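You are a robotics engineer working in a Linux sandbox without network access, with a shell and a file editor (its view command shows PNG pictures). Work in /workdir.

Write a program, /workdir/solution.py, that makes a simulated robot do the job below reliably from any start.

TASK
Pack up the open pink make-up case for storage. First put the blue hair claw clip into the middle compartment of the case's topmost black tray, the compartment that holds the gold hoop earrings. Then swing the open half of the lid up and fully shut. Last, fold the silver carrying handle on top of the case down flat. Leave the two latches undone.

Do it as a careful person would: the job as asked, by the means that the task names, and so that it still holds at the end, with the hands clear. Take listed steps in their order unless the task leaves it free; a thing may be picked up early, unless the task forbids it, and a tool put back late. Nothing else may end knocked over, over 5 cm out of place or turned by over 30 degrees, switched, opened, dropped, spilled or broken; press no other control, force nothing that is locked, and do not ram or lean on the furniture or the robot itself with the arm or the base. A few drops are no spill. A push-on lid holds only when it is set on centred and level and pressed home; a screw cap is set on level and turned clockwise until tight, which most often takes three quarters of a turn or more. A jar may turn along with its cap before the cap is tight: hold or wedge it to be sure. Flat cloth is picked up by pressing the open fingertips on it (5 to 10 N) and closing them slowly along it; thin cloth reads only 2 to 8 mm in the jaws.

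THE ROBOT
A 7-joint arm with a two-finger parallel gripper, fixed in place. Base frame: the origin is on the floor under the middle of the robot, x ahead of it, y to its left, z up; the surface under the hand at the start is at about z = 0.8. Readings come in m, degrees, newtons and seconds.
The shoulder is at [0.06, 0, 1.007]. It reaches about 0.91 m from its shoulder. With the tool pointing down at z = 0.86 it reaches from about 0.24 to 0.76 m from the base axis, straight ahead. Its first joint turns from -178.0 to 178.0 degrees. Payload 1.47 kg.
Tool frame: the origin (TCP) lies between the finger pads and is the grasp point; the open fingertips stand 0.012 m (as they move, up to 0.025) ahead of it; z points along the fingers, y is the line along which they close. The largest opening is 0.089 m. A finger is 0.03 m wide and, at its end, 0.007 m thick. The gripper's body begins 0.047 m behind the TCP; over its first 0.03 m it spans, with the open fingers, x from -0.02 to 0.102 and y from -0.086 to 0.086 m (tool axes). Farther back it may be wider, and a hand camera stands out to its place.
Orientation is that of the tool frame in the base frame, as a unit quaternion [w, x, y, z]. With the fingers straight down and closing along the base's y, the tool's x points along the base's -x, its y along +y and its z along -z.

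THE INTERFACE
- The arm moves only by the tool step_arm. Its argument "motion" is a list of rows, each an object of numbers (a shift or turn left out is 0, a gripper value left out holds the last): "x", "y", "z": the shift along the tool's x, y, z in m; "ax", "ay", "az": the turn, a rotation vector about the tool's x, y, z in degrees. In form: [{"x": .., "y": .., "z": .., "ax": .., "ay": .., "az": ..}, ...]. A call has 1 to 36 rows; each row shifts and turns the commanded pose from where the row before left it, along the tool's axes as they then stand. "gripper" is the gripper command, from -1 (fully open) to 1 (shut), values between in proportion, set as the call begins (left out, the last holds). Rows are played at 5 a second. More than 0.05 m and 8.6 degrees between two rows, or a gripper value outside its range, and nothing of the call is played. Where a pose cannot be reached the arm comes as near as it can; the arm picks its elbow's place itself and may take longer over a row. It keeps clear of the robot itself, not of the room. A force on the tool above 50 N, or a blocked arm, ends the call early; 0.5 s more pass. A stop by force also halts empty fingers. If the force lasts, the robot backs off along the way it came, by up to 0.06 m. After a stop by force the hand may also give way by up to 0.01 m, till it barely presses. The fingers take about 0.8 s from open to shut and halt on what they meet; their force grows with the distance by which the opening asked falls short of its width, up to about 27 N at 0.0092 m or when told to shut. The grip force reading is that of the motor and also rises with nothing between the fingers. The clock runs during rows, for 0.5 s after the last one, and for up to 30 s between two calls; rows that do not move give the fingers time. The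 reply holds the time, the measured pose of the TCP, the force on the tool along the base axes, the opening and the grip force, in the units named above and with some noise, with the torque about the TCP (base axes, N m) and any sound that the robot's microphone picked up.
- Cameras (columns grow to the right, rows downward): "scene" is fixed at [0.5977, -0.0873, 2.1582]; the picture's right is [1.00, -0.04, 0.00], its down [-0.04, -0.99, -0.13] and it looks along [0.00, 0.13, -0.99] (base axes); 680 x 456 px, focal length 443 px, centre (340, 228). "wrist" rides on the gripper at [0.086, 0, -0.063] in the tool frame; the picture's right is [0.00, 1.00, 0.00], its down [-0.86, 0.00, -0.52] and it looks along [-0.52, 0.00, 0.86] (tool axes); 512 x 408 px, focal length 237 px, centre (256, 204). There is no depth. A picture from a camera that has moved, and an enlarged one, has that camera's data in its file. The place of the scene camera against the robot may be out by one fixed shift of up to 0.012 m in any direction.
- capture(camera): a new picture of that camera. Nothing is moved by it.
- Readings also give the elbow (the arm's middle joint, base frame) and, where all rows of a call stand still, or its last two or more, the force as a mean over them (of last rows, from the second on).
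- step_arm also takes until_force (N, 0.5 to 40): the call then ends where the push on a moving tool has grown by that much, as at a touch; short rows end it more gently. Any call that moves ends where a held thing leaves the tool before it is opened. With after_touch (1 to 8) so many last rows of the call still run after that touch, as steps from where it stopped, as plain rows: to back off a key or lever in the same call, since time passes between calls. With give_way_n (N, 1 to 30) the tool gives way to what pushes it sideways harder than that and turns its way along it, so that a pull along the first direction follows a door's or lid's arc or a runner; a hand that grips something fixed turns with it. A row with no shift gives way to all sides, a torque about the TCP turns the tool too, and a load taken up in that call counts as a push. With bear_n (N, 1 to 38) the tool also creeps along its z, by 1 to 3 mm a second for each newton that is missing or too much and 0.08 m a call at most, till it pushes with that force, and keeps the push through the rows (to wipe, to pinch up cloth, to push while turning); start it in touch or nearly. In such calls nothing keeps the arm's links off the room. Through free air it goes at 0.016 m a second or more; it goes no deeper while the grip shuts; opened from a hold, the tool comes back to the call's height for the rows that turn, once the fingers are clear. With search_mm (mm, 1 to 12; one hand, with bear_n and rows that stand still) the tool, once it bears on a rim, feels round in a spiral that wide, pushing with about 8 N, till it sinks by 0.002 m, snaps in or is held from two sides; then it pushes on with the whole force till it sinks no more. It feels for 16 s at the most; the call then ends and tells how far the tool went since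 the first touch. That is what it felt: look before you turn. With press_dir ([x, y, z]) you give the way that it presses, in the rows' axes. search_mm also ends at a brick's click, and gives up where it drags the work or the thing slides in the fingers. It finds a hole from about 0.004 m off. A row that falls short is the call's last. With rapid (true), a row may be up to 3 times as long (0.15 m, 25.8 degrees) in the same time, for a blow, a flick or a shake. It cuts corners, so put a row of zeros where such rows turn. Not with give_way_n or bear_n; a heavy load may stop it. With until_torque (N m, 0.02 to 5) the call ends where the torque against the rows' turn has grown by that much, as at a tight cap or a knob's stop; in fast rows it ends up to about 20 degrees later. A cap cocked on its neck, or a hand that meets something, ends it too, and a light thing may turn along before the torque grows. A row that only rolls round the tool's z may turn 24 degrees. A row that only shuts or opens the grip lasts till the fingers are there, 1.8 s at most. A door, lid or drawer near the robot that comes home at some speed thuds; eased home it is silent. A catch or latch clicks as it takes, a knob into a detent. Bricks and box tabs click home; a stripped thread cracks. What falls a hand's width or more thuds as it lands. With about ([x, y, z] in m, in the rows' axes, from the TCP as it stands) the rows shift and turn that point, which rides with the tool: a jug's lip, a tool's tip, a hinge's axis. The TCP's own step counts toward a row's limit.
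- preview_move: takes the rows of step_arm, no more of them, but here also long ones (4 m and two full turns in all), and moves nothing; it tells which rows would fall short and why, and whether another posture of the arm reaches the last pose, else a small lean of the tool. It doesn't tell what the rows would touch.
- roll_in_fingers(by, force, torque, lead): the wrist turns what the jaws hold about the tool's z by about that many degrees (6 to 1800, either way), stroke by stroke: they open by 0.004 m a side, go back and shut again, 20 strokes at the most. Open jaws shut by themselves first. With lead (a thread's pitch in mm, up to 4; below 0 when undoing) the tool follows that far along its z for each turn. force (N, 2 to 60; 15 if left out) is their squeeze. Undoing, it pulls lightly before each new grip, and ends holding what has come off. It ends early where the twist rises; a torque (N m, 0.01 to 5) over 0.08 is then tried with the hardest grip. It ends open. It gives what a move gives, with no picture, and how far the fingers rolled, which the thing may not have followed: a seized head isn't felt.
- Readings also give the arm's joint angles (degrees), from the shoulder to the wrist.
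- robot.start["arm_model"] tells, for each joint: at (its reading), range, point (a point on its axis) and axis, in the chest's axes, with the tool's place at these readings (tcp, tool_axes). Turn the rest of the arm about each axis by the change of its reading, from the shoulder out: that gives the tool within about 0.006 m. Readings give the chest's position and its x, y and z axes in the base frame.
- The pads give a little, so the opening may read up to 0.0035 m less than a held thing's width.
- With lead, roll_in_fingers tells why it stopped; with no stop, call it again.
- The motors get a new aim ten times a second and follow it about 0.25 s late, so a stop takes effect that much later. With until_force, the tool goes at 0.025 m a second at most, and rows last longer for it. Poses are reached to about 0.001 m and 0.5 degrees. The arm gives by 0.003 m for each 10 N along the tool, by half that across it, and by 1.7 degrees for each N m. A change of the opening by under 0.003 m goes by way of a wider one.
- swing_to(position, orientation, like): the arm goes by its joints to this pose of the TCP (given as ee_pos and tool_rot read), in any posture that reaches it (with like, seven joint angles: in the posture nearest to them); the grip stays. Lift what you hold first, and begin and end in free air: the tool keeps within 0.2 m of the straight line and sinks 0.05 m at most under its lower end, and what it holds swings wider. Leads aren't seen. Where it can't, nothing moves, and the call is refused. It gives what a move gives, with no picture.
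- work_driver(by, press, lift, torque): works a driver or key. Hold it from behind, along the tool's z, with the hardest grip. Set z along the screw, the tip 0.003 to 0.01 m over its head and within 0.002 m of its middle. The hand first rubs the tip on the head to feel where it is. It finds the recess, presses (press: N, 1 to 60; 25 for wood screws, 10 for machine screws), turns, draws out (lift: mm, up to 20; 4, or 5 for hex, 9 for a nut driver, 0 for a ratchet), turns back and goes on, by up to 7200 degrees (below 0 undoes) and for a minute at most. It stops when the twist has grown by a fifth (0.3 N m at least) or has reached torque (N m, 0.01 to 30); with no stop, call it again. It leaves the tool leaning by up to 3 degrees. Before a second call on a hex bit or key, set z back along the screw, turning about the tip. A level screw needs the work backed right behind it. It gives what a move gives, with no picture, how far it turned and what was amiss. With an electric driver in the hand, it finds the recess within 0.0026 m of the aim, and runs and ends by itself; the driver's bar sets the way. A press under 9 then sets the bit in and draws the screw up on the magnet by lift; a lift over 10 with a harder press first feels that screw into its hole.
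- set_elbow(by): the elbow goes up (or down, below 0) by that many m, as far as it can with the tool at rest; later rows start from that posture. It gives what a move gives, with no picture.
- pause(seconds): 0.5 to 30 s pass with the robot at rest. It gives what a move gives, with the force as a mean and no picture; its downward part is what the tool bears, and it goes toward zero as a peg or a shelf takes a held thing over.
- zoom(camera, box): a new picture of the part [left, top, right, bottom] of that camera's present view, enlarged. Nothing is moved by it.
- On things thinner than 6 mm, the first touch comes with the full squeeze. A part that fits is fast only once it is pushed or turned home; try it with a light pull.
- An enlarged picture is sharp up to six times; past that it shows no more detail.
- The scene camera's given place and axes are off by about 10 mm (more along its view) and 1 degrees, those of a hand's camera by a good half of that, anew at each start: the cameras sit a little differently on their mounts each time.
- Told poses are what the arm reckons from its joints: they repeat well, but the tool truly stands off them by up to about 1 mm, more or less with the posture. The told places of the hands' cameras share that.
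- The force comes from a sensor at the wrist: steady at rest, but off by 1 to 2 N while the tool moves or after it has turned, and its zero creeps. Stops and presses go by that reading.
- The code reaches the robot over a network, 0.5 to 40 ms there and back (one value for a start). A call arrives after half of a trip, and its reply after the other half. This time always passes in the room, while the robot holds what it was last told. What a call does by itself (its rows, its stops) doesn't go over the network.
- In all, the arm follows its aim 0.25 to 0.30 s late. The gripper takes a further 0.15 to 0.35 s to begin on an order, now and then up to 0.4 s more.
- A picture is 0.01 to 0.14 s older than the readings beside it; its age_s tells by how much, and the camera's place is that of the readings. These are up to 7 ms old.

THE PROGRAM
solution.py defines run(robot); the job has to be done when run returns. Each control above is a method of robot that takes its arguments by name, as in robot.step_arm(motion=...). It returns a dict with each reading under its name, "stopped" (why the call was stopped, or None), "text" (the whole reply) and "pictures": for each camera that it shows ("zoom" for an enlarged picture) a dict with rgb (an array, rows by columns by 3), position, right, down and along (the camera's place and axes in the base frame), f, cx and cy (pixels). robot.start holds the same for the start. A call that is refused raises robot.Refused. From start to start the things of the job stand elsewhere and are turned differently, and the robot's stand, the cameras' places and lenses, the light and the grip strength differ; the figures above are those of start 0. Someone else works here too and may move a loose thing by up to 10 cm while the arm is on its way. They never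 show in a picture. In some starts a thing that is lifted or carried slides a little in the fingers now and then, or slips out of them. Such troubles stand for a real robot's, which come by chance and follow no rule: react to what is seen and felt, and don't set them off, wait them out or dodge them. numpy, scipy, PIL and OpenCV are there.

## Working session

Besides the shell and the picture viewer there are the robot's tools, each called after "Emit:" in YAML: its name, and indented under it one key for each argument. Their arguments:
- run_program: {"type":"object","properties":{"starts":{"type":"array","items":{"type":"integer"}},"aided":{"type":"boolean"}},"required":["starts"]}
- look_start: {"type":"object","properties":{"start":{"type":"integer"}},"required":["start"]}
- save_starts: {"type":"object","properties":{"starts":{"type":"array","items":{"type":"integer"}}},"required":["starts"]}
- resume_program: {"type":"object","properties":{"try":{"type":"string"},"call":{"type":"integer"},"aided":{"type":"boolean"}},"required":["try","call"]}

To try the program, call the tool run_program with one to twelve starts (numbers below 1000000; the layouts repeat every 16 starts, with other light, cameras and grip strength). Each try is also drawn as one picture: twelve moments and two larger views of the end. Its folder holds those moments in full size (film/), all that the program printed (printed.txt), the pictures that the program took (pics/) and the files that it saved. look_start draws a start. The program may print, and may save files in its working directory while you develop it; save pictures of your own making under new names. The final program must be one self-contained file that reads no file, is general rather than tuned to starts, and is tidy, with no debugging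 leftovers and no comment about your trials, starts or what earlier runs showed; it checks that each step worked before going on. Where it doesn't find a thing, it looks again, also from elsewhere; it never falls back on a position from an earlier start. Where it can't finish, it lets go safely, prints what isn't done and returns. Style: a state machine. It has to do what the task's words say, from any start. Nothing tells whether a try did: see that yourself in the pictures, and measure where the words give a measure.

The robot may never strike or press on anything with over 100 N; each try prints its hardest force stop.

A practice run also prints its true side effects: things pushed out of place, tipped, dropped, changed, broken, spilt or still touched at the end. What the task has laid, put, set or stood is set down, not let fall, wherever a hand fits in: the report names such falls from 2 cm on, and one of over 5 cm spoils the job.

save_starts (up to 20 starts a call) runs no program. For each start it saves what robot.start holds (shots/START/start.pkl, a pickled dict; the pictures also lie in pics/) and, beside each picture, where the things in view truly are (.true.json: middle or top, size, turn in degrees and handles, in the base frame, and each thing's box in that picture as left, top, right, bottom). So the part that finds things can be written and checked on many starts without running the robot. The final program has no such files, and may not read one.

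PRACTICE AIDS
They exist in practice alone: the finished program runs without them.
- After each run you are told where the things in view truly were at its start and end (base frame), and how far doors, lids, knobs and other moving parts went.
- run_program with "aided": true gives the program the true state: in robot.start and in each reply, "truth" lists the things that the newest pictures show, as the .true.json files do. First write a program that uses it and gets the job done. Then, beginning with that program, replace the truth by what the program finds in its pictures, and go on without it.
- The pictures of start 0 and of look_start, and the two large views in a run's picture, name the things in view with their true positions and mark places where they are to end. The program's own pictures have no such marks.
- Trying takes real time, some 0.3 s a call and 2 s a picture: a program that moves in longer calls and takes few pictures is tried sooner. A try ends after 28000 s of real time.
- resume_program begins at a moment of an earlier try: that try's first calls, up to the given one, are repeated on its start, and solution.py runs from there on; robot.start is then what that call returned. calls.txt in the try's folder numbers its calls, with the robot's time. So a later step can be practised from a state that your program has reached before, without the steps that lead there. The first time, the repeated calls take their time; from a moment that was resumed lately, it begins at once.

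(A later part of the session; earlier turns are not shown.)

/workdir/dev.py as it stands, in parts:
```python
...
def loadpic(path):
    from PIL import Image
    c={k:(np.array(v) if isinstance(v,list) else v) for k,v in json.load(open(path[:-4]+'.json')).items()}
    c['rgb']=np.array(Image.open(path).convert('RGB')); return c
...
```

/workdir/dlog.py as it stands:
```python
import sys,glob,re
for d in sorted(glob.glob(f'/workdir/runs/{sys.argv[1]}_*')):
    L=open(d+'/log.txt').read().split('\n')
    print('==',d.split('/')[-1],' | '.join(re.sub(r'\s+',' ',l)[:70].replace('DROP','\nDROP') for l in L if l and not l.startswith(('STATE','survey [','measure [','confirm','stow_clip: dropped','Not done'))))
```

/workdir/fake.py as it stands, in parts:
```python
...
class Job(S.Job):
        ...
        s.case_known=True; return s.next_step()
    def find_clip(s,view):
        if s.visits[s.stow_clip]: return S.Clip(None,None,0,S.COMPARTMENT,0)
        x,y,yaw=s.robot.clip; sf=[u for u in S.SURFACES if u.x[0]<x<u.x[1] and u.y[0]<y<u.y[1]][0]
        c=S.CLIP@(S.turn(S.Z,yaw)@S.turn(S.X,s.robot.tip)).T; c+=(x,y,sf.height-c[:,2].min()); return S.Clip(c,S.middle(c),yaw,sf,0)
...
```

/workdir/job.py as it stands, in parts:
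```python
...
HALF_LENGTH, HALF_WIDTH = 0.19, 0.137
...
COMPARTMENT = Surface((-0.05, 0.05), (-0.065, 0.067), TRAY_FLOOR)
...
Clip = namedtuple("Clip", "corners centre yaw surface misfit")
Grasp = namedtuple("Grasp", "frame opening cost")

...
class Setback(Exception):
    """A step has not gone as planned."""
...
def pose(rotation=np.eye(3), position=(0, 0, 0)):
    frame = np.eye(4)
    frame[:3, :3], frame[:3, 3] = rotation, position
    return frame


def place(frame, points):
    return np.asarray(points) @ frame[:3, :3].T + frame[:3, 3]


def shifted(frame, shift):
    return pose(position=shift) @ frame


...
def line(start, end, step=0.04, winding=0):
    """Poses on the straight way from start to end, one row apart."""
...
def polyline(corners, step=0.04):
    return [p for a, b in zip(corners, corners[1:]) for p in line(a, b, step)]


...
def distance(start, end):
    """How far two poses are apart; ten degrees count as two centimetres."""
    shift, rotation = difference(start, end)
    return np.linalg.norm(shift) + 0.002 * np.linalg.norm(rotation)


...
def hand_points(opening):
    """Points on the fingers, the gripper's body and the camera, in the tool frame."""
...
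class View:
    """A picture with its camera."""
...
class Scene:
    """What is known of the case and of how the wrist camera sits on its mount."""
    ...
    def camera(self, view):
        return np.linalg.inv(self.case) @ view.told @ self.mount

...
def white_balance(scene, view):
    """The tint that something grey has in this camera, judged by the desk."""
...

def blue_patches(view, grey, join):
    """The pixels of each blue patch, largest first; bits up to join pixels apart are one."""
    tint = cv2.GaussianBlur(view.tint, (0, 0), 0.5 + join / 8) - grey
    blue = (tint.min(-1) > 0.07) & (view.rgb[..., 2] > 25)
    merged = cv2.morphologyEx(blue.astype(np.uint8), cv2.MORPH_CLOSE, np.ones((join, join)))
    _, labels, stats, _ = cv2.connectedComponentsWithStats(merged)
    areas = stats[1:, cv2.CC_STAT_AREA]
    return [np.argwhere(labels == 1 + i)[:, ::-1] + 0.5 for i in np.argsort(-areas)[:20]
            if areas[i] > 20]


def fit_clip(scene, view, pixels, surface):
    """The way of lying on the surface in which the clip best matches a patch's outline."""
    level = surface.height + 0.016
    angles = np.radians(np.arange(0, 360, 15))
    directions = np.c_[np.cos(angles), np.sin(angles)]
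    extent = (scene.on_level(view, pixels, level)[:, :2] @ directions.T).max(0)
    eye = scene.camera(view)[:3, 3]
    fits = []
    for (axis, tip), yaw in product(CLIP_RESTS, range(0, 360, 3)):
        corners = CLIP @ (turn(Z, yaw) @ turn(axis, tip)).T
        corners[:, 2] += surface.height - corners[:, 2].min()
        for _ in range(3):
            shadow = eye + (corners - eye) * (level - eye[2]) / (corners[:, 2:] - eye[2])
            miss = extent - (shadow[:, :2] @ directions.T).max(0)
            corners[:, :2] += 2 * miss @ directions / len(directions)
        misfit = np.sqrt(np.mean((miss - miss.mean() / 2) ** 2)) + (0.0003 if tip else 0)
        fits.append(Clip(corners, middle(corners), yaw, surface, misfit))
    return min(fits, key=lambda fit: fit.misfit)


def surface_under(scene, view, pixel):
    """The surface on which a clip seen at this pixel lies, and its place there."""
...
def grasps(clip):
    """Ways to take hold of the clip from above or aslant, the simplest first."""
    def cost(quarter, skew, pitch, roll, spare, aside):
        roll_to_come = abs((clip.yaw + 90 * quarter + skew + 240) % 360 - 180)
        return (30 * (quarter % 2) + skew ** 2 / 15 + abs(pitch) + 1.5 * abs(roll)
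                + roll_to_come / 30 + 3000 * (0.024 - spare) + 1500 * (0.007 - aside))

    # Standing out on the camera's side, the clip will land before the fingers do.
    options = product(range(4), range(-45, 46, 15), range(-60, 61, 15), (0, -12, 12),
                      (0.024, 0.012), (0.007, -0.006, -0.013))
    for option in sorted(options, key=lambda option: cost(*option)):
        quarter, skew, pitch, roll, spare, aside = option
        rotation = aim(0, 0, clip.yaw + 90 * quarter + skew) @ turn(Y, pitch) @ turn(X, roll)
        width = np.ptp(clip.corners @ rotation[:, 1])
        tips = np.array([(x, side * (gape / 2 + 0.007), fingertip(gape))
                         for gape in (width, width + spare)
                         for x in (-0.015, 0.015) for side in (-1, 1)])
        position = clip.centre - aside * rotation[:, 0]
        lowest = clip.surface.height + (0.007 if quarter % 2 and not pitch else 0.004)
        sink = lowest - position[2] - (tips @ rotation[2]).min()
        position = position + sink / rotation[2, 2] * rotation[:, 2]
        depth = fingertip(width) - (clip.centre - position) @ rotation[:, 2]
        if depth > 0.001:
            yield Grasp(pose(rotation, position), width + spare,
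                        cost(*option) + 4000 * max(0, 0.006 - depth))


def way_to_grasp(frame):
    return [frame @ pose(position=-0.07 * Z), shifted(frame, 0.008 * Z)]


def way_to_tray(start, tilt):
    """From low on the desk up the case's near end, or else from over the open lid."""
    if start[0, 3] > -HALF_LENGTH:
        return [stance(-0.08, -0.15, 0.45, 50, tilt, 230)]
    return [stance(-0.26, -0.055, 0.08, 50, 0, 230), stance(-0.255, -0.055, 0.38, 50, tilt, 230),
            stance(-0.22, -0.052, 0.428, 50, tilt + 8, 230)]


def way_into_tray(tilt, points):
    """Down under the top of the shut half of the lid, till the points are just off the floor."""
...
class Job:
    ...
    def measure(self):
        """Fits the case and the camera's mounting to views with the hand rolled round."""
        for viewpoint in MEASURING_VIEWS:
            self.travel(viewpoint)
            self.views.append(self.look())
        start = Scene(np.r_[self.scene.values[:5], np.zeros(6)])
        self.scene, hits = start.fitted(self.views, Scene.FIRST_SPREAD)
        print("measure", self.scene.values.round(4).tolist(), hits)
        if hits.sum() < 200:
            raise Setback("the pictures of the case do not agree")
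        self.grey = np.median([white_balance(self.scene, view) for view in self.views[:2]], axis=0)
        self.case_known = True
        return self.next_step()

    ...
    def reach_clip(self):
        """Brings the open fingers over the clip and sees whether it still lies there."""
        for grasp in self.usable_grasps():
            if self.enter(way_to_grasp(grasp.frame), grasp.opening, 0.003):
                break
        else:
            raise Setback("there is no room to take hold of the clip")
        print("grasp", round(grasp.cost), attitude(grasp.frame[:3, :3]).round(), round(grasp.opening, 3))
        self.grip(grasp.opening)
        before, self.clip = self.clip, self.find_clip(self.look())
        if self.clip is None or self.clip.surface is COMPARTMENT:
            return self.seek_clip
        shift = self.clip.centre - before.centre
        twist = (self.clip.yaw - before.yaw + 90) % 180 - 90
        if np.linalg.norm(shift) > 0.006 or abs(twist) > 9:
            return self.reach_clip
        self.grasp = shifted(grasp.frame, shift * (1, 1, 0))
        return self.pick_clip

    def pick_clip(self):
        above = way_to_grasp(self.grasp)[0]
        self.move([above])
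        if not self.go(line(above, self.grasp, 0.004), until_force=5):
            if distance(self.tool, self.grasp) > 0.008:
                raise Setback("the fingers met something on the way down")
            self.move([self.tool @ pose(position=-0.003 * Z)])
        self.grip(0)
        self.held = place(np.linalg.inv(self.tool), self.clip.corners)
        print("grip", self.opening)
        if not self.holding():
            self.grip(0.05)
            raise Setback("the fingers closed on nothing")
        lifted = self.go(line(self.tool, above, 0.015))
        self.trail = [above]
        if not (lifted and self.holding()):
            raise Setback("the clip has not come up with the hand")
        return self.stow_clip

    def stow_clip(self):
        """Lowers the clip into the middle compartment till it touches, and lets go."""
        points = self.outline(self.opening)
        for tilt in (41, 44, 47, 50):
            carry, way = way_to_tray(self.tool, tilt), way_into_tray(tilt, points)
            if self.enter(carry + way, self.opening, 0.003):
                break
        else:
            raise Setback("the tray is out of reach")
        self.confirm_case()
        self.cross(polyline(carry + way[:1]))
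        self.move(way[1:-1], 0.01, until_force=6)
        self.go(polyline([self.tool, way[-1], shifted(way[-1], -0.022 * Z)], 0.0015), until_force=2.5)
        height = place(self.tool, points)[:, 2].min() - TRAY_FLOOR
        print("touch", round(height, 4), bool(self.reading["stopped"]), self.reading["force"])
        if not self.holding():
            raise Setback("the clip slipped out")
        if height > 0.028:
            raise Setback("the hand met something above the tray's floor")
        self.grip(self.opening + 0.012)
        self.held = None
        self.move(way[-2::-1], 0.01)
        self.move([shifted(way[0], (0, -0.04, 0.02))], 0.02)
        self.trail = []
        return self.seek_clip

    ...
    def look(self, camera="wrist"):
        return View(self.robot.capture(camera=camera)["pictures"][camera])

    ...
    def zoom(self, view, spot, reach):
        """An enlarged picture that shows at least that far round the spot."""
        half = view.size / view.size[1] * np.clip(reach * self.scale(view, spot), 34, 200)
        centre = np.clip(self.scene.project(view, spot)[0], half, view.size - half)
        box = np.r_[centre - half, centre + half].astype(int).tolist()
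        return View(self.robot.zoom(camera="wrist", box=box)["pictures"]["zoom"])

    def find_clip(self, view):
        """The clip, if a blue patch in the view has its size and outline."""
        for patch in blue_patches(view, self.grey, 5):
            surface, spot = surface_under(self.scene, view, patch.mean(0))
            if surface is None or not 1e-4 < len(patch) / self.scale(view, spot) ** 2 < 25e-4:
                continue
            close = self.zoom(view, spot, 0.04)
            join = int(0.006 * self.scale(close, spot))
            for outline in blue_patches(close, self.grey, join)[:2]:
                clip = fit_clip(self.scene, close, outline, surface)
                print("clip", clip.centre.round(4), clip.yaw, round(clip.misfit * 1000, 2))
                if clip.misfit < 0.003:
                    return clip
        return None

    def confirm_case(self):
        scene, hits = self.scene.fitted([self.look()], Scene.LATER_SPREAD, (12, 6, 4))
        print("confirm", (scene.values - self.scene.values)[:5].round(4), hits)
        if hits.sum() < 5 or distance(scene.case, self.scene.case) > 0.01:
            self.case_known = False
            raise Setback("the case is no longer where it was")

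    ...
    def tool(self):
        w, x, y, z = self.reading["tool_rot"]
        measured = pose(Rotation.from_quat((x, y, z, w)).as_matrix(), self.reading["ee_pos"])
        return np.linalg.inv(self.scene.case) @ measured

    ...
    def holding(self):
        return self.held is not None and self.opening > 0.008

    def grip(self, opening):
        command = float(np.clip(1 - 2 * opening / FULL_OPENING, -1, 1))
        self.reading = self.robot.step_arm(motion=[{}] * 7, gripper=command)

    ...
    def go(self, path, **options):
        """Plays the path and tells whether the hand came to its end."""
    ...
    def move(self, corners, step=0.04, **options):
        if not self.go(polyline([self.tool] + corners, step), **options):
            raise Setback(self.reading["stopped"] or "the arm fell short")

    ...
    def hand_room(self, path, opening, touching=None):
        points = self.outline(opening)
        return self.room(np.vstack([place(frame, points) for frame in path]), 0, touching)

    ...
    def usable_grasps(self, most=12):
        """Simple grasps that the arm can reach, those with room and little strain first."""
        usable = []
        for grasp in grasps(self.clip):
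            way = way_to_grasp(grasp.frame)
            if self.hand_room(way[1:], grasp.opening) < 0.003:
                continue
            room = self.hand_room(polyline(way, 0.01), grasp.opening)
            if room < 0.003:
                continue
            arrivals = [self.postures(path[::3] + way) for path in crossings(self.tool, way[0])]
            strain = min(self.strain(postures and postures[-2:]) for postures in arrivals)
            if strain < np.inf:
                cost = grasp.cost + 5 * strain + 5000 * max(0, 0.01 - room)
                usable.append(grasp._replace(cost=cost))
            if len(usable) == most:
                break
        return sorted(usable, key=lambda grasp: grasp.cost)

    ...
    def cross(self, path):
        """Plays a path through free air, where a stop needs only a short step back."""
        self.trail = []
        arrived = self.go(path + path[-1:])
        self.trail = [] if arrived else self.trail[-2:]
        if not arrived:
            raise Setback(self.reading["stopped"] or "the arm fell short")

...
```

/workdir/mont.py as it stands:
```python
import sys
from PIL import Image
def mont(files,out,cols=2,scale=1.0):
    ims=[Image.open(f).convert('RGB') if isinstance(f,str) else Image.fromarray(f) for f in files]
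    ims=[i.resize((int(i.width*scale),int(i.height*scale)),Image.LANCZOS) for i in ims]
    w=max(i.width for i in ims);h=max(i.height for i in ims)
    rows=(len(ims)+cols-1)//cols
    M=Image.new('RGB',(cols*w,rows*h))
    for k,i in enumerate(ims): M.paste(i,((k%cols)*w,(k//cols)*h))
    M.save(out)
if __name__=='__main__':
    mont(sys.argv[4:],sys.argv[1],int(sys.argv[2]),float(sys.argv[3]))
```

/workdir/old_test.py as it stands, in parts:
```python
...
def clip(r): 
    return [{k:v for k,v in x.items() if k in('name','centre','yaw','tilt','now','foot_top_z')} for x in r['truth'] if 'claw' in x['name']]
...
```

```bash
cd /workdir && python3 dlog.py 013 | cut -c1-700
```

```text
== 013_start11  true [-0.353 0.191 0.016] 115.0 | clip [-0.3575 0.1856 0.016 ] 114 1.53 | grasp 4 [ -0. -0. -66.] 0.05 | clip [-0.3568 0.1866 0.016 ] 294 1.38 | grip 0.024 |  true [-0.258 -0.062 0.067] 50.0 | 
DROP from [-0.218 -0.054 0.428] to [-0.116 -0.052 0.429] |  true [-0.626 -0.84 -0.784] 42.0 | seek_clip: the clip is not in view | clip [ 0.1351 -0.3504 0.1785] 315 9.96 | clip [ 0.1465 -0.3406 0.174 ] 90 11.08 | seek_clip: the clip is not in view | seek_clip: the clip is not in view | seek_clip: the clip is not in view | seek_clip: the clip is not in view | seek_clip: the clip is not in view | seek_clip: the clip is not in view | seek_clip: the clip is not in view | seek_clip: the clip is not in view
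== 013_start14  true [-0.306 -0.114 0.016] -15.0 | clip [-0.3055 -0.1096 0.016 ] 165 1.37 | grasp 10 [ -0. -0. -15.] 0.05 | clip [-0.3029 -0.1088 0.016 ] 345 1.54 | grip 0.0241 |  true [-0.266 -0.055 0.067] -130.0 | 
DROP from [-0.221 -0.053 0.429] to [-0.115 -0.052 0.428] |  true [-0.154 -0.038 0.359] -156.0 | clip [-0.1529 -0.045 0.359 ] 24 1.19 | grasp 80 [ -2. 15. -81.] 0.068 | clip [-0.1537 -0.0377 0.356 ] 177 2.46 | grasp 67 [ 1. 15. -93.] 0.065 | clip [-0.1521 -0.0382 0.356 ] 186 2.35 | grip 0.0465 | stow_clip: the arm fell short | stow_clip: the arm fell short | stow_clip: the arm fell short |  true [-0.064 -0.141 0.433] 136.0 | stow_clip: the case is no longer where it was | survey: stopped in row 4: the held thing left the tool; the commanded  | measure: too little of the desk is in view |  true [-0.151 -0.055 0.339] -90.0 | clip [-0.1498 -0.0605 0.359 ] 81 1.82 | grasp 143 [ 8. 9. 141.] 0.07 |
== 013_start4  true [-0.305 0.106 0.016] -129.0 | clip [-0.2987 0.1059 0.016 ] 93 1.36 | grasp 3 [ -0. -0. -87.] 0.05 | clip [-0.2985 0.1046 0.016 ] 276 1.37 | grip 0.024 |  true [-0.209 -0.023 0.018] -175.0 | stow_clip: stopped in row 1: the held thing left the tool; the command | clip [-0.2132 -0.0207 0.013 ] 48 1.46 | grasp 196 [ 15. -3. 168.] 0.069 | clip [-0.2124 -0.0199 0.013 ] 48 1.81 | grip 0.0456 | stow_clip: stopped in row 36: the held thing left the tool; the comman |  true [-0.319 -0.013 0.018] 48.0 | clip [-0.3179 -0.0121 0.013 ] 270 1.44 | grasp 5 [ -0. 0. -90.] 0.057 | clip [-0.3176 -0.0132 0.013 ] 270 1.5 | grip 0.0312 |  true [-0.265 -0.059 0.068] 6.0 | 
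DROP from [-0.22 -0.052 0.428] to [-0.115 -0.052 0.428] |  true [-0.305 -0.103 0.005] 25.0 | clip [ 0.1567 -0.3843 0.174 ] 0 7.57 | clip [ 0.1421 -0.3446 0.174 ] 30 11.19 | clip [ 0.1425 -0.3867 0.174 ] 30 12.12 | clip [ 0.1534 -0.3686 0.174 ] 15 11.96 | clip [-0.2964 -0.0986 0.016 ] 114 4.71 | clip [-0.3068 -0.1034 0.013 ] 72 1.34 | grasp 6 [ -0. 0. -108.] 0.057 | clip [-0.3066 -0.1032 0.013 ] 72 1.47 | grip 0.0321 |  true [-0.264 -0.061 0.056] 5.0 | 
DROP from [-0.185 -0.052 0.428] to [-0.08 -0.052 0.427] |  true [-0.12 -0.03 0.348] -2.0 | clip [-0.1186 -0.0216 0.359 ] 24 3.86 | clip [ 0.1529 -0.3874 0.174 ] 15 9.91 | clip [ 0.1462 -0.3348 0.174 ] 15 9.94 | clip [ 0.1439 -0.3691 0.174 ] 12 4.47 | clip [ 0.1496 -0.342 0.174 ] 48 5.52 | clip [ 0.1472 -0.3844 0.174 ] 180 7.86 | clip [ 0.1367 -0.3663 0.174 ] 45 10.25 | clip [ 0.1548 -0.344 0.174 ] 129 3.56 | clip [ 0.1378 -0.3635 0.174 ] 15 10.87 | clip [-0.1228 -0.0264 0.356 ] 45 1.21 | grasp 72 [ 15. 26. -120.] 0.063 | clip [-0.1241 -0.0274 0.356 ] 42 2.48 | grip 0.0315 |  true [-0.076 -0.145 0.426] 4.0 | stow_clip: the case is no longer where it was | measure: too little of the desk is in
DROP from [-0.22 -0.051 0.428] to [-0.115 -0.052 0.429] |  true [-0.123 -0.049 0.362] 71.0 | clip [-0.1191 -0.0467 0.356 ] 297 1.31 | grasp 91 [ 1. 15. -93.] 0.067 | clip [-0.1206 -0.0422 0.356 ] 180 3.61 | clip [-0.1192 -0.0468 0.356 ] 297 1.32 | grasp 90 [ 1. 15. -93.] 0.067 | clip [-0.1206 -0.0422 0.356 ] 180 3.59 | clip [-0.1192 -0.0468 0.356 ] 297 1.35 | grasp 90 [ 1. 15. -93.] 0.067 | clip [-0.1204 -0.042 0.356 ] 180 3.6 | clip [-0.1195 -0.0469 0.356 ] 294 1.35 | grasp 99 [ 2. 15. -96.] 0.067 | clip [-0.1204 -0.0421 0.356 ] 180 3.64 | clip [-0.1189 -0.0464 0.356 ] 297 1.29 | grasp 90 [ 1. 15. -93.] 0.067 | clip [-0.1205 -0.0421 0.356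 ] 180 3.61
```

```bash
cd /workdir && sed -n 16,40p runs/013_start14/log.txt | cut -c1-200; sed -n 46,75p runs/013_start14/calls.txt | tr '\n' ';'; ls runs/013_start14/film; python3 mont.py /tmp/m.png 2 1 $(ls runs/013_start14/pics/*wrist.png | sed -n 10,13p)
```

```text
DROP from [-0.221 -0.053  0.429] to [-0.115 -0.052  0.428]
stow_clip: dropped
STATE seek_clip 52.6 [12.0, -26.0, -9.0, 117.0, 37.0, 59.0, 119.0]
  true [-0.154 -0.038  0.359] -156.0
clip [-0.1529 -0.045   0.359 ] 24 1.19
STATE reach_clip 64.0 [26.0, -41.0, -9.0, 113.0, -5.0, 68.0, -2.0]
grasp 80 [ -2.  15. -81.] 0.068
clip [-0.1537 -0.0377  0.356 ] 177 2.46
STATE reach_clip 73.1 [13.0, -1.0, -7.0, 73.0, 16.0, 108.0, 92.0]
grasp 67 [  1.  15. -93.] 0.065
clip [-0.1521 -0.0382  0.356 ] 186 2.35
STATE pick_clip 77.6 [13.0, -6.0, -6.0, 79.0, 15.0, 103.0, 104.0]
grip 0.0465
STATE stow_clip 91.0 [12.0, -5.0, -5.0, 78.0, 15.0, 104.0, 104.0]
stow_clip: the arm fell short
STATE stow_clip 95.7 [5.0, -12.0, -11.0, 93.0, 26.0, 82.0, 117.0]
stow_clip: the arm fell short
STATE stow_clip 99.0 [4.0, -11.0, -11.0, 92.0, 26.0, 82.0, 121.0]
stow_clip: the arm fell short
STATE stow_clip 102.8 [4.0, -10.0, -11.0, 91.0, 26.0, 82.0, 123.0]
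  true [-0.064 -0.141  0.433] 136.0
confirm [0. 0. 0. 0. 0.] [0 0 0 0 0]
stow_clip: the case is no longer where it was
STATE survey 104.9 [3.0, -14.0, -14.0, 98.0, 33.0, 76.0, 115.0]
survey: stopped in row 4: the held thing left the tool; the commanded pose is now the measured one
46 65.6 s preview_move;47 70.6 s step_arm;48 73.1 s step_arm;49 73.1 s capture;50 73.2 s zoom;51 74.4 s preview_move;52 75.7 s step_arm;53 77.6 s step_arm;54 77.7 s capture;55 77.7 s zoom;56 78.5 s step_arm;57 82.7 s step_arm;58 89.4 s step_arm;59 91.0 s step_arm;60 91.2 s preview_move;61 93.9 s step_arm;62 94.8 s step_arm;63 95.7 s set_elbow;64 95.8 s preview_move;65 97.1 s step_arm;66 98.2 s step_arm;67 99.0 s set_elbow;68 99.1 s preview_move;69 101.0 s step_arm;70 101.9 s step_arm;71 102.8 s set_elbow;72 102.8 s preview_move;73 104.0 s step_arm;74 104.0 s capture;75 104.9 s set_elbow;00_0s.png
01_10s.png
02_37s.png
03_61s.png
04_89s.png
05_105s.png
06_132s.png
07_144s.png
08_182s.png
09_217s.png
10_278s.png
11_310s.png
```

View /tmp/m.png

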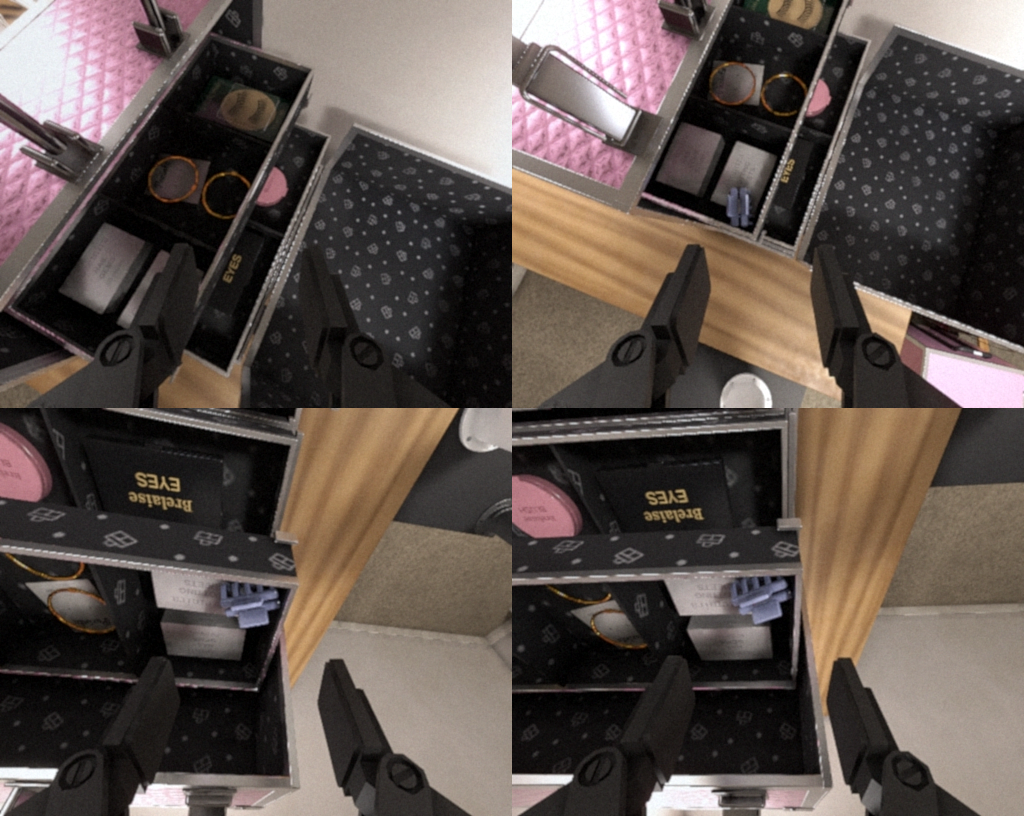

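```bash
cd /workdir && cat > tblue.py <<'E'
import sys,glob,re,json,numpy as np,cv2, job as S, dev
for d in sys.argv[1:]:
    t=open(d+('/log.txt' if glob.glob(d+'/log.txt') else '/printed.txt')).read()
    m=re.search(r'measure (\[.*?\])',t)
    if not m: continue
    sc=S.Scene(json.loads(m.group(1))); W=sorted(glob.glob(d+'/pics/*wrist.png'))
    grey=np.median([S.white_balance(sc,S.View(dev.loadpic(w))) for w in W[1:3]],axis=0)
    out=[]
    for z in sorted(glob.glob(d+'/pics/*zoom.png'))[:16]:
        v=S.View(dev.loadpic(z)); sf,spot=S.surface_under(sc,v,v.size/2)
        if sf is None: continue
        scale=v.focal/S.place(np.linalg.inv(sc.camera(v)),spot)[2]
        P=S.blue_patches(v,grey,int(.006*scale))
        if not P: continue
        c,r=P[0].astype(int).T; ti=(v.tint[r,c]-grey).min(-1)
        out.append(f"h{sf.height:.2f} t{np.median(ti):.2f} b{np.median(v.rgb[r,c,2]):.0f} f{len(P[0])/cv2.contourArea(cv2.convexHull(P[0].astype(np.float32))):.2f} m{S.fit_clip(sc,v,P[0],sf).misfit*1e3:.1f}")
    print(d,' | '.join(out))
E
python3 tblue.py runs/013_start4 runs/012_start10 runs/013_start11 runs/010_start2[139] runs/009_start[028]
```

```text
runs/013_start4 h0.00 t0.21 b98 f0.95 m1.4 | h0.00 t0.21 b116 f0.97 m1.4 | h0.00 t0.20 b120 f0.93 m1.5 | h0.00 t0.19 b68 f0.90 m1.8 | h0.00 t0.20 b133 f0.91 m1.4 | h0.00 t0.20 b145 f0.94 m1.5 | h0.16 t0.07 b32 f0.67 m7.6 | h0.16 t0.08 b34 f1.38 m12.1 | h0.00 t0.20 b113 f0.91 m4.7 | h0.00 t0.21 b118 f0.91 m1.3 | h0.00 t0.20 b148 f0.94 m1.5 | h0.34 t0.15 b81 f0.94 m3.9 | h0.16 t0.07 b30 f0.53 m9.9 | h0.16 t0.07 b41 f0.47 m4.5 | h0.16 t0.07 b32 f0.76 m7.9 | h0.16 t0.07 b52 f0.53 m3.6
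runs/012_start10 h0.00 t0.20 b99 f0.90 m1.5 | h0.00 t0.21 b111 f0.97 m1.4 | h0.00 t0.19 b93 f0.91 m4.9 | h0.16 t0.07 b66 f0.84 m11.0 | h0.16 t0.07 b54 f0.64 m11.3 | h0.00 t0.19 b147 f0.55 m1.4 | h0.00 t0.18 b98 f0.83 m1.8 | h0.00 t0.19 b106 f0.81 m1.8 | h0.00 t0.19 b113 f0.92 m1.3 | h0.00 t0.19 b117 f0.93 m1.3 | h0.00 t0.21 b101 f0.93 m1.8 | h0.00 t0.12 b52 f0.92 m2.4 | h0.00 t0.20 b126 f0.91 m1.4 | h0.00 t0.20 b122 f0.92 m1.4 | h0.00 t0.20 b116 f0.91 m1.4 | h0.00 t0.20 b126 f0.91 m1.4
runs/013_start11 h0.00 t0.18 b114 f0.93 m1.5 | h0.00 t0.18 b140 f0.97 m1.4 | h0.16 t0.07 b67 f0.70 m10.0
runs/010_start21 h0.00 t0.17 b99 f0.90 m1.5 | h0.00 t0.18 b122 f0.97 m1.5 | h0.32 t0.13 b85 f0.87 m1.3
runs/010_start23 h0.00 t0.22 b82 f0.91 m1.4 | h0.00 t0.22 b81 f0.98 m1.3 | h0.32 t0.16 b47 f0.92 m1.2
runs/010_start29 h0.00 t0.19 b94 f0.92 m1.5 | h0.00 t0.19 b89 f0.96 m1.5 | h0.32 t0.14 b74 f0.92 m1.3
runs/009_start0 h0.00 t0.18 b120 f0.90 m1.4 | h0.00 t0.18 b110 f0.93 m1.5 | h0.32 t0.13 b72 f0.88 m1.4
runs/009_start2 h0.00 t0.20 b118 f0.94 m1.4 | h0.00 t0.20 b108 f0.97 m1.4 | h0.32 t0.12 b77 f0.93 m1.5
runs/009_start8 h0.00 t0.19 b103 f0.91 m1.3 | h0.00 t0.19 b148 f0.93 m1.3 | h0.32 t0.13 b77 f0.82 m1.5
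```

```bash
cd /workdir && python3 - <<'E'
s=open('job.py').read()
def rep(a,b,n=1):
    global s
    assert s.count(a)==n,(a,s.count(a))
    s=s.replace(a,b)
a=s.index('def blue_patches'); b=s.index('def fit_clip')
s=s[:a]+'''def blue_patches(view, grey, join, least_tint=0.0):
    """The pixels of each blue patch, largest first; bits up to join pixels apart are one."""
    tint = (cv2.GaussianBlur(view.tint, (0, 0), 0.5 + join / 8) - grey).min(-1)
    blue = (tint > 0.07) & (view.rgb[..., 2] > 25)
    merged = cv2.morphologyEx(blue.astype(np.uint8), cv2.MORPH_CLOSE, np.ones((join, join)))
    _, labels, stats, _ = cv2.connectedComponentsWithStats(merged)
    areas = stats[1:, cv2.CC_STAT_AREA]
    masks = [labels == 1 + i for i in np.argsort(-areas)[:20] if areas[i] > 20]
    return [np.argwhere(mask)[:, ::-1] + 0.5 for mask in masks if np.median(tint[mask]) > least_tint]


'''+s[b:]
rep('"frame opening cost"','"frame width opening cost"')
rep('yield Grasp(pose(rotation, position), width + spare,','yield Grasp(pose(rotation, position), width, width + spare,')
rep('''            if self.hand_room(way[1:], grasp.opening) < 0.003:
''','''            if any(self.hand_room(way[1:], gape) < 0.003 for gape in (grasp.opening, grasp.width)):
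''')
rep('''        before, self.clip = self.clip, self.find_clip(self.look())
        if self.clip is None or self.clip.surface is COMPARTMENT:
            return self.seek_clip
        shift = self.clip.centre - before.centre
        twist = (self.clip.yaw - before.yaw + 90) % 180 - 90
        if np.linalg.norm(shift) > 0.006 or abs(twist) > 9:
            return self.reach_clip
        self.grasp = shifted(grasp.frame, shift * (1, 1, 0))
        return self.pick_clip
''','''        before, seen = self.clip, self.find_clip(self.look(), 0.006)
        if seen is None or seen.surface is not before.surface:
            return self.seek_clip
        if seen.misfit < 0.002:
            self.clip = seen
        elif np.linalg.norm(seen.centre - before.centre) > 0.012:
            return self.seek_clip
        shift = (self.clip.centre - before.centre) * (1, 1, 0)
        twist = (self.clip.yaw - before.yaw + 90) % 180 - 90
        if np.linalg.norm(shift) > 0.006 or abs(twist) > 9:
            return self.reach_clip
        self.grasp = grasp._replace(frame=shifted(grasp.frame, shift))
        return self.pick_clip
''')
a=s.index('    def pick_clip(self):'); b=s.index('    def stow_clip(self):')
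s=s[:a]+'''    def pick_clip(self):
        """Goes down round the clip, grips it and lifts it, feeling for anything in the way."""
        above = way_to_grasp(self.grasp.frame)[0]
        self.move([above])
        if not self.go(line(above, self.grasp.frame, 0.004), until_force=5):
            if distance(self.tool, self.grasp.frame) > 0.008:
                raise Setback("the fingers met something on the way down")
            self.move([self.tool @ pose(position=-0.003 * Z)])
        self.grip(0)
        self.held = place(np.linalg.inv(self.tool), self.clip.corners)
        print("grip", self.opening)
        if self.holding() and self.go(line(self.tool, above, 0.01), until_force=6) and self.holding():
            self.trail = []
            return self.stow_clip
        self.grip(self.grasp.opening)
        self.held, self.trail = None, [above]
        raise Setback("the clip has not come up with the hand")

'''+s[b:]
rep('''        self.confirm_case()
        self.cross(polyline(carry + way[:1]))
''','''        if self.tool[0, 3] < -HALF_LENGTH:
            self.confirm_case()
        self.cross(polyline(carry + way[:1], 0.045))
''')
rep('''        self.grey = np.median([white_balance(self.scene, view) for view in self.views[:2]], axis=0)
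''','''        if self.grey is None:
            self.grey = np.mean([white_balance(self.scene, view) for view in self.views[:2]], axis=0)
''')
rep('def find_clip(self, view):','def find_clip(self, view, most_misfit=0.003):')
rep('blue_patches(close, self.grey, join)[:2]','blue_patches(close, self.grey, join, 0.09)[:2]')
rep('if clip.misfit < 0.003:','if clip.misfit < most_misfit:')
open('job.py','w').write(s)
f=open('fake.py').read()
f=f.replace("def find_clip(s,view):","def find_clip(s,view,m=0):")
open('fake.py','w').write(f)
E
cat > solution.py <<'E'
import sys; sys.path.insert(0,'/workdir')
import drop
def run(robot): drop.run(robot,[5,4,5,4,3])
E
python3 -c "
import job as S,numpy as np
print([p[:3,3].round(2).tolist() for p in S.polyline(S.way_to_tray(S.pose(position=(-.3,0,0)),41)+S.way_into_tray(41,S.hand_points(.024))[:1],.045)][-8:])"; python3 fake.py 0 9 | cut -c1-200
```

```text
[[-0.26, -0.06, 0.38], [-0.24, -0.05, 0.4], [-0.22, -0.05, 0.43], [-0.18, -0.05, 0.43], [-0.14, -0.05, 0.43], [-0.09, -0.05, 0.43], [-0.05, -0.05, 0.43], [-0.01, -0.05, 0.43]]
0 [ -0.26   0.04 -31.  ]  0.3 0.1 0.4 0.1 0.4 1.2 0.3 0.3 3.9 0.3 0.1 0.5 1.6 0.1 ['The case is packed.'] T 152 cpu 13.3 J4 52.0 161.0 max [100. 101. 116. 161.  83. 139. 154.]
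9 [  -0.26   -0.07 -163.  ]  0.4 0.3 0.6 0.2 2.5 1.7 0.2 1.1 2.8 1.4 0.1 0.1 0.1 0.2 ['The case is packed.'] T 150 cpu 9.4 J4 68.0 170.0 max [100.  88. 102. 170.  82. 139. 154.]
```

Emit:
run_program:
  starts: [14,7,2]
  aided: true

```text
start 14: the program ran to its end; ended at 280 s after 144 calls; force stops 0; side effects: none; picture: runs/014_start14/film.png
truly, at the start (base frame, m): hair claw clip middle [0.315, 0.056, 0.816], turned -15.0 degrees; lift-out tray jewellery compartment top [0.622, 0.17, 1.121], turned 0.0 degrees; make-up case plain lid middle [0.622, -0.151, 0.992], turned to 92.0 degrees (shut 0.0, open 92.0); make-up case handle middle [0.622, 0.191, 1.324], turned to 0.0 degrees (shut 0.0, open 88.0); blotting sheet box middle [0.503, 0.136, 1.132], turned -1.0 degrees; make-up case left latch middle [0.482, 0.206, 1.288], turned to 120.0 degrees (shut 0.0, open 120.0); nail gem box middle [0.503, 0.204, 1.132], turned 1.0 degrees; eyeshadow palette lid middle [0.556, 0.108, 1.052], turned to -0.0 degrees (shut 0.0, open 120.0); eyeshadow palette middle [0.556, 0.108, 1.043], turned 1.0 degrees; hoop earring middle [0.627, 0.133, 1.123], turned 10.0 degrees; lift-out tray middle [0.622, 0.17, 1.144], turned 0.0 degrees; earring card middle [0.622, 0.198, 1.121], turned 14.0 degrees; make-up case upper plain-side tray middle [0.622, 0.107, 1.045], slid to 0.0 (shut 0.0, open 0.115); make-up case handle lid middle [0.622, 0.268, 1.14], turned to -0.0 degrees (shut 0.0, open 92.0); blusher compact lid middle [0.688, 0.108, 1.052], turned to -0.0 degrees (shut 0.0, open 120.0); make-up case lower plain-side tray middle [0.622, 0.107, 0.981], slid to 0.0 (shut 0.0, open 0.115)
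truly, at the end (base frame, m): hair claw clip middle [0.408, 0.052, 0.805], turned 46.0 degrees; lift-out tray jewellery compartment top [0.622, 0.17, 1.121], turned 0.0 degrees; make-up case plain lid middle [0.622, -0.151, 0.992], turned to 92.0 degrees (shut 0.0, open 92.0); make-up case handle middle [0.622, 0.191, 1.324], turned to 0.0 degrees (shut 0.0, open 88.0); make-up case left latch middle [0.482, 0.206, 1.288], turned to 120.0 degrees (shut 0.0, open 120.0); blotting sheet box middle [0.503, 0.136, 1.132], turned -1.0 degrees; nail gem box middle [0.503, 0.204, 1.132], turned 1.0 degrees; lift-out tray middle [0.622, 0.17, 1.144], turned 0.0 degrees; hoop earring middle [0.627, 0.133, 1.123], turned 10.0 degrees; eyeshadow palette lid middle [0.556, 0.108, 1.052], turned to -0.0 degrees (shut 0.0, open 120.0); hoop earring middle [0.618, 0.201, 1.123], turned -90.0 degrees; earring card middle [0.622, 0.198, 1.121], turned 14.0 degrees; make-up case handle lid middle [0.622, 0.268, 1.14], turned to -0.0 degrees (shut 0.0, open 92.0); make-up case upper plain-side tray middle [0.622, 0.107, 1.045], slid to 0.0 (shut 0.0, open 0.115); make-up case right latch middle [0.762, 0.206, 1.288], turned to 120.0 degrees (shut 0.0, open 120.0); blusher compact lid middle [0.688, 0.108, 1.052], turned to -0.0 degrees (shut 0.0, open 120.0)
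truly, parts that move: make-up case plain lid turns from 0 (shut) to 92 (open) degrees: 92 at the start, 92 to 92 on the way, 92 at the end; make-up case handle turns from 0 (shut) to 88 (open) degrees: 0 at the start, 0 to 0 on the way, 0 at the end; make-up case left latch turns from 0 (shut) to 120 (open) degrees: 120 at the start, 120 to 120 on the way, 120 at the end; eyeshadow palette lid turns from 0 (shut) to 120 (open) degrees: -0 at the start, -0 to -0 on the way, -0 at the end; make-up case upper plain-side tray slides from 0 (shut) to 115 (open) mm: 0 at the start, 0 to 0 on the way, 0 at the end; make-up case handle lid turns from 0 (shut) to 92 (open) degrees: -0 at the start, -0 to -0 on the way, -0 at the end; blusher compact lid turns from 0 (shut) to 120 (open) degrees: -0 at the start, -0 to -0 on the way, -0 at the end; make-up case lower plain-side tray slides from 0 (shut) to 115 (open) mm: 0 at the start, 0 to 0 on the way, 0 at the end

start 7: the program ran to its end; ended at 100 s after 63 calls; force stops 0; side effects: hair claw clip was let fall 4 cm into its place; picture: runs/014_start7/film.png
truly, at the start (base frame, m): hair claw clip middle [0.202, -0.269, 0.816], turned -167.0 degrees; lift-out tray jewellery compartment top [0.525, -0.426, 1.121], turned -45.0 degrees; make-up case plain lid middle [0.298, -0.653, 0.992], turned to 92.0 degrees (shut 0.0, open 92.0); make-up case handle middle [0.54, -0.411, 1.324], turned to 0.0 degrees (shut 0.0, open 88.0); make-up case left latch middle [0.451, -0.301, 1.288], turned to 120.0 degrees (shut 0.0, open 120.0); nail gem box middle [0.465, -0.317, 1.132], turned -44.0 degrees; blotting sheet box middle [0.416, -0.366, 1.132], turned -46.0 degrees
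truly, at the end (base frame, m): hair claw clip middle [0.39, -0.359, 1.148], turned -27.0 degrees; lift-out tray jewellery compartment top [0.525, -0.426, 1.121], turned -45.0 degrees; make-up case plain lid middle [0.298, -0.653, 0.992], turned to 92.0 degrees (shut 0.0, open 92.0); make-up case handle middle [0.54, -0.411, 1.324], turned to 0.0 degrees (shut 0.0, open 88.0); make-up case left latch middle [0.451, -0.301, 1.288], turned to 120.0 degrees (shut 0.0, open 120.0); hair claw jaw middle [0.391, -0.358, 1.161], turned to -0.0 degrees (shut 0.0, open 50.0); blotting sheet box middle [0.416, -0.366, 1.132], turned -46.0 degrees; nail gem box middle [0.465, -0.317, 1.132], turned -44.0 degrees; lift-out tray middle [0.525, -0.426, 1.144], turned -45.0 degrees; hoop earring middle [0.502, -0.455, 1.123], turned -35.0 degrees; eyeshadow palette lid middle [0.434, -0.423, 1.052], turned to -0.0 degrees (shut 0.0, open 120.0); eyeshadow palette middle [0.434, -0.423, 1.043], turned -44.0 degrees; hoop earring middle [0.544, -0.401, 1.123], turned -135.0 degrees; earring card middle [0.544, -0.406, 1.121], turned -31.0 degrees; make-up case handle lid middle [0.594, -0.356, 1.14], turned to -0.0 degrees (shut 0.0, open 92.0); make-up case upper plain-side tray middle [0.48, -0.47, 1.045], slid to 0.0 (shut 0.0, open 0.115)
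truly, parts that move: make-up case plain lid turns from 0 (shut) to 92 (open) degrees: 92 at the start, 92 to 92 on the way, 92 at the end; make-up case handle turns from 0 (shut) to 88 (open) degrees: 0 at the start, 0 to 0 on the way, 0 at the end; make-up case left latch turns from 0 (shut) to 120 (open) degrees: 120 at the start, 120 to 120 on the way, 120 at the end; eyeshadow palette lid turns from 0 (shut) to 120 (open) degrees: -0 at the start, -0 to -0 on the way, -0 at the end; make-up case handle lid turns from 0 (shut) to 92 (open) degrees: -0 at the start, -0 to -0 on the way, -0 at the end; make-up case upper plain-side tray slides from 0 (shut) to 115 (open) mm: 0 at the start, 0 to 0 on the way, 0 at the end; make-up case upper handle-side tray slides from 0 (shut) to 115 (open) mm: 0 at the start, 0 to 0 on the way, 0 at the end; hair claw jaw turns from 0 (shut) to 50 (open) degrees: -0 at the start, -0 to -0 on the way, -0 at the end

start 2: the program ran to its end; ended at 112 s after 70 calls; force stops 0; side effects: none; picture: runs/014_start2/film.png
truly, at the start (base frame, m): hair claw clip middle [0.435, 0.097, 0.816], turned -124.0 degrees; lift-out tray jewellery compartment top [0.631, -0.32, 1.121], turned -45.0 degrees; make-up case plain lid middle [0.404, -0.547, 0.992], turned to 92.0 degrees (shut 0.0, open 92.0); make-up case handle middle [0.646, -0.305, 1.324], turned to 0.0 degrees (shut 0.0, open 88.0); make-up case left latch middle [0.557, -0.195, 1.288], turned to 120.0 degrees (shut 0.0, open 120.0); nail gem box middle [0.571, -0.211, 1.132], turned -44.0 degrees; blotting sheet box middle [0.523, -0.26, 1.132], turned -46.0 degrees; eyeshadow palette lid middle [0.54, -0.317, 1.052], turned to -0.0 degrees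 (shut 0.0, open 120.0); eyeshadow palette middle [0.54, -0.317, 1.043], turned -44.0 degrees; hair claw jaw middle [0.445, 0.09, 0.814], turned to -0.0 degrees (shut 0.0, open 50.0); hoop earring middle [0.65, -0.295, 1.123], turned -135.0 degrees; lift-out tray middle [0.631, -0.32, 1.144], turned -45.0 degrees
truly, at the end (base frame, m): hair claw clip middle [0.635, -0.326, 1.141], turned -166.0 degrees; lift-out tray jewellery compartment top [0.631, -0.32, 1.121], turned -45.0 degrees; make-up case plain lid middle [0.404, -0.547, 0.992], turned to 92.0 degrees (shut 0.0, open 92.0); make-up case handle middle [0.646, -0.305, 1.324], turned to 0.0 degrees (shut 0.0, open 88.0); make-up case left latch middle [0.557, -0.195, 1.288], turned to 120.0 degrees (shut 0.0, open 120.0); blotting sheet box middle [0.523, -0.259, 1.132], turned -46.0 degrees; hoop earring middle [0.608, -0.349, 1.123], turned -35.0 degrees; lift-out tray middle [0.631, -0.32, 1.144], turned -45.0 degrees; hair claw jaw middle [0.638, -0.339, 1.138], turned to -0.0 degrees (shut 0.0, open 50.0); nail gem box middle [0.571, -0.211, 1.132], turned -44.0 degrees; hoop earring middle [0.65, -0.295, 1.123], turned -135.0 degrees; earring card middle [0.651, -0.3, 1.121], turned -31.0 degrees; eyeshadow palette lid middle [0.54, -0.317, 1.052], turned to -0.0 degrees (shut 0.0, open 120.0); make-up case upper plain-side tray middle [0.587, -0.364, 1.045], slid to 0.0 (shut 0.0, open 0.115); make-up case handle lid middle [0.7, -0.25, 1.14], turned to -0.0 degrees (shut 0.0, open 92.0); make-up case right latch middle [0.755, -0.393, 1.288], turned to 120.0 degrees (shut 0.0, open 120.0)
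truly, parts that move: make-up case plain lid turns from 0 (shut) to 92 (open) degrees: 92 at the start, 92 to 92 on the way, 92 at the end; make-up case handle turns from 0 (shut) to 88 (open) degrees: 0 at the start, 0 to 0 on the way, 0 at the end; make-up case left latch turns from 0 (shut) to 120 (open) degrees: 120 at the start, 120 to 120 on the way, 120 at the end; eyeshadow palette lid turns from 0 (shut) to 120 (open) degrees: -0 at the start, -0 to -0 on the way, -0 at the end; hair claw jaw turns from 0 (shut) to 50 (open) degrees: -0 at the start, -0 to -0 on the way, -0 at the end; make-up case handle lid turns from 0 (shut) to 92 (open) degrees: -0 at the start, -0 to -0 on the way, -0 at the end; make-up case upper plain-side tray slides from 0 (shut) to 115 (open) mm: 0 at the start, 0 to 0 on the way, 0 at the end; make-up case upper handle-side tray slides from 0 (shut) to 115 (open) mm: 0 at the start, 0 to 0 on the way, 0 at the end
```

```bash
cd /workdir && python3 dlog.py 014 | cut -c1-600
```

```text
== 014_start14  true [-0.307 -0.114 0.016] -15.0 | clip [-0.3054 -0.1094 0.016 ] 345 1.35 | grasp 10 [ -0. -0. -15.] 0.05 | clip [-0.3029 -0.1083 0.016 ] 165 1.52 | grip 0.0241 |  true [-0.305 -0.056 0.021] -139.0 | stow_clip: stopped in row 1: the held thing left the tool; the command | clip [-0.3114 -0.0517 0.0205] 39 1.82 | grasp 11 [ 0. -0. 39.] 0.05 | clip [-0.316 -0.057 0.016] 36 1.16 | grasp 11 [ 0. -0. 36.] 0.05 | clip [-0.3158 -0.0563 0.016 ] 219 1.2 | grip 0.0241 | stow_clip: stopped in row 27: the held thing left the tool; the comman |  true [-0.214 -0.118 0.005] 46.0 | clip [-0.217
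== 014_start2  true [-0.434 0.155 0.015] -124.0 | clip [-0.4269 0.1557 0.016 ] 99 1.43 | grasp 5 [ -0. -0. -81.] 0.05 | clip [-0.4272 0.1547 0.016 ] 102 1.41 | grip 0.0239 |  true [-0.269 -0.056 0.067] -175.0 | 
DROP from [-0.218 -0.051 0.428] to [-0.095 -0.052 0.428] |  true [-0.133 -0.024 0.358] -179.0 | clip [-0.1228 -0.0175 0.359 ] 357 4.97 | clip [-0.1285 -0.0281 0.359 ] 45 1.16 | grasp 64 [ 15. 26. -120.] 0.058 | clip [-0.1299 -0.0303 0.359 ] 45 1.16 | grip 0.0239 | touch 0.0015 True [0.0, 0.2, 0.2] |  true [ 0.006 -0.003 0.34 ] -166.0 | clip [ 0.0134 -0.0076 0.337 ] 237 1.38 | STOWED
== 014_start7  true [-0.339 -0.117 0.016] -167.0 | clip [-0.334 -0.1208 0.016 ] 57 1.53 | grasp 7 [ -0. 0. -123.] 0.05 | clip [-0.3352 -0.1229 0.016 ] 57 1.3 | grip 0.024 | pick_clip: the clip has not come up with the hand |  true [-0.357 -0.145 0.005] 131.0 | clip [-0.3572 -0.1457 0.013 ] 180 1.41 | grasp 7 [-0. -0. -0.] 0.057 | clip [-0.3565 -0.1459 0.013 ] 177 1.51 | grip 0.0312 |  true [-0.265 -0.061 0.059] 5.0 | 
DROP from [-0.219 -0.054 0.428] to [-0.095 -0.052 0.429] |  true [-0.142 -0.048 0.348] -27.0 | clip [-0.1429 -0.0458 0.356 ] 18 1.25 | there is no room to take hold of the clip
```

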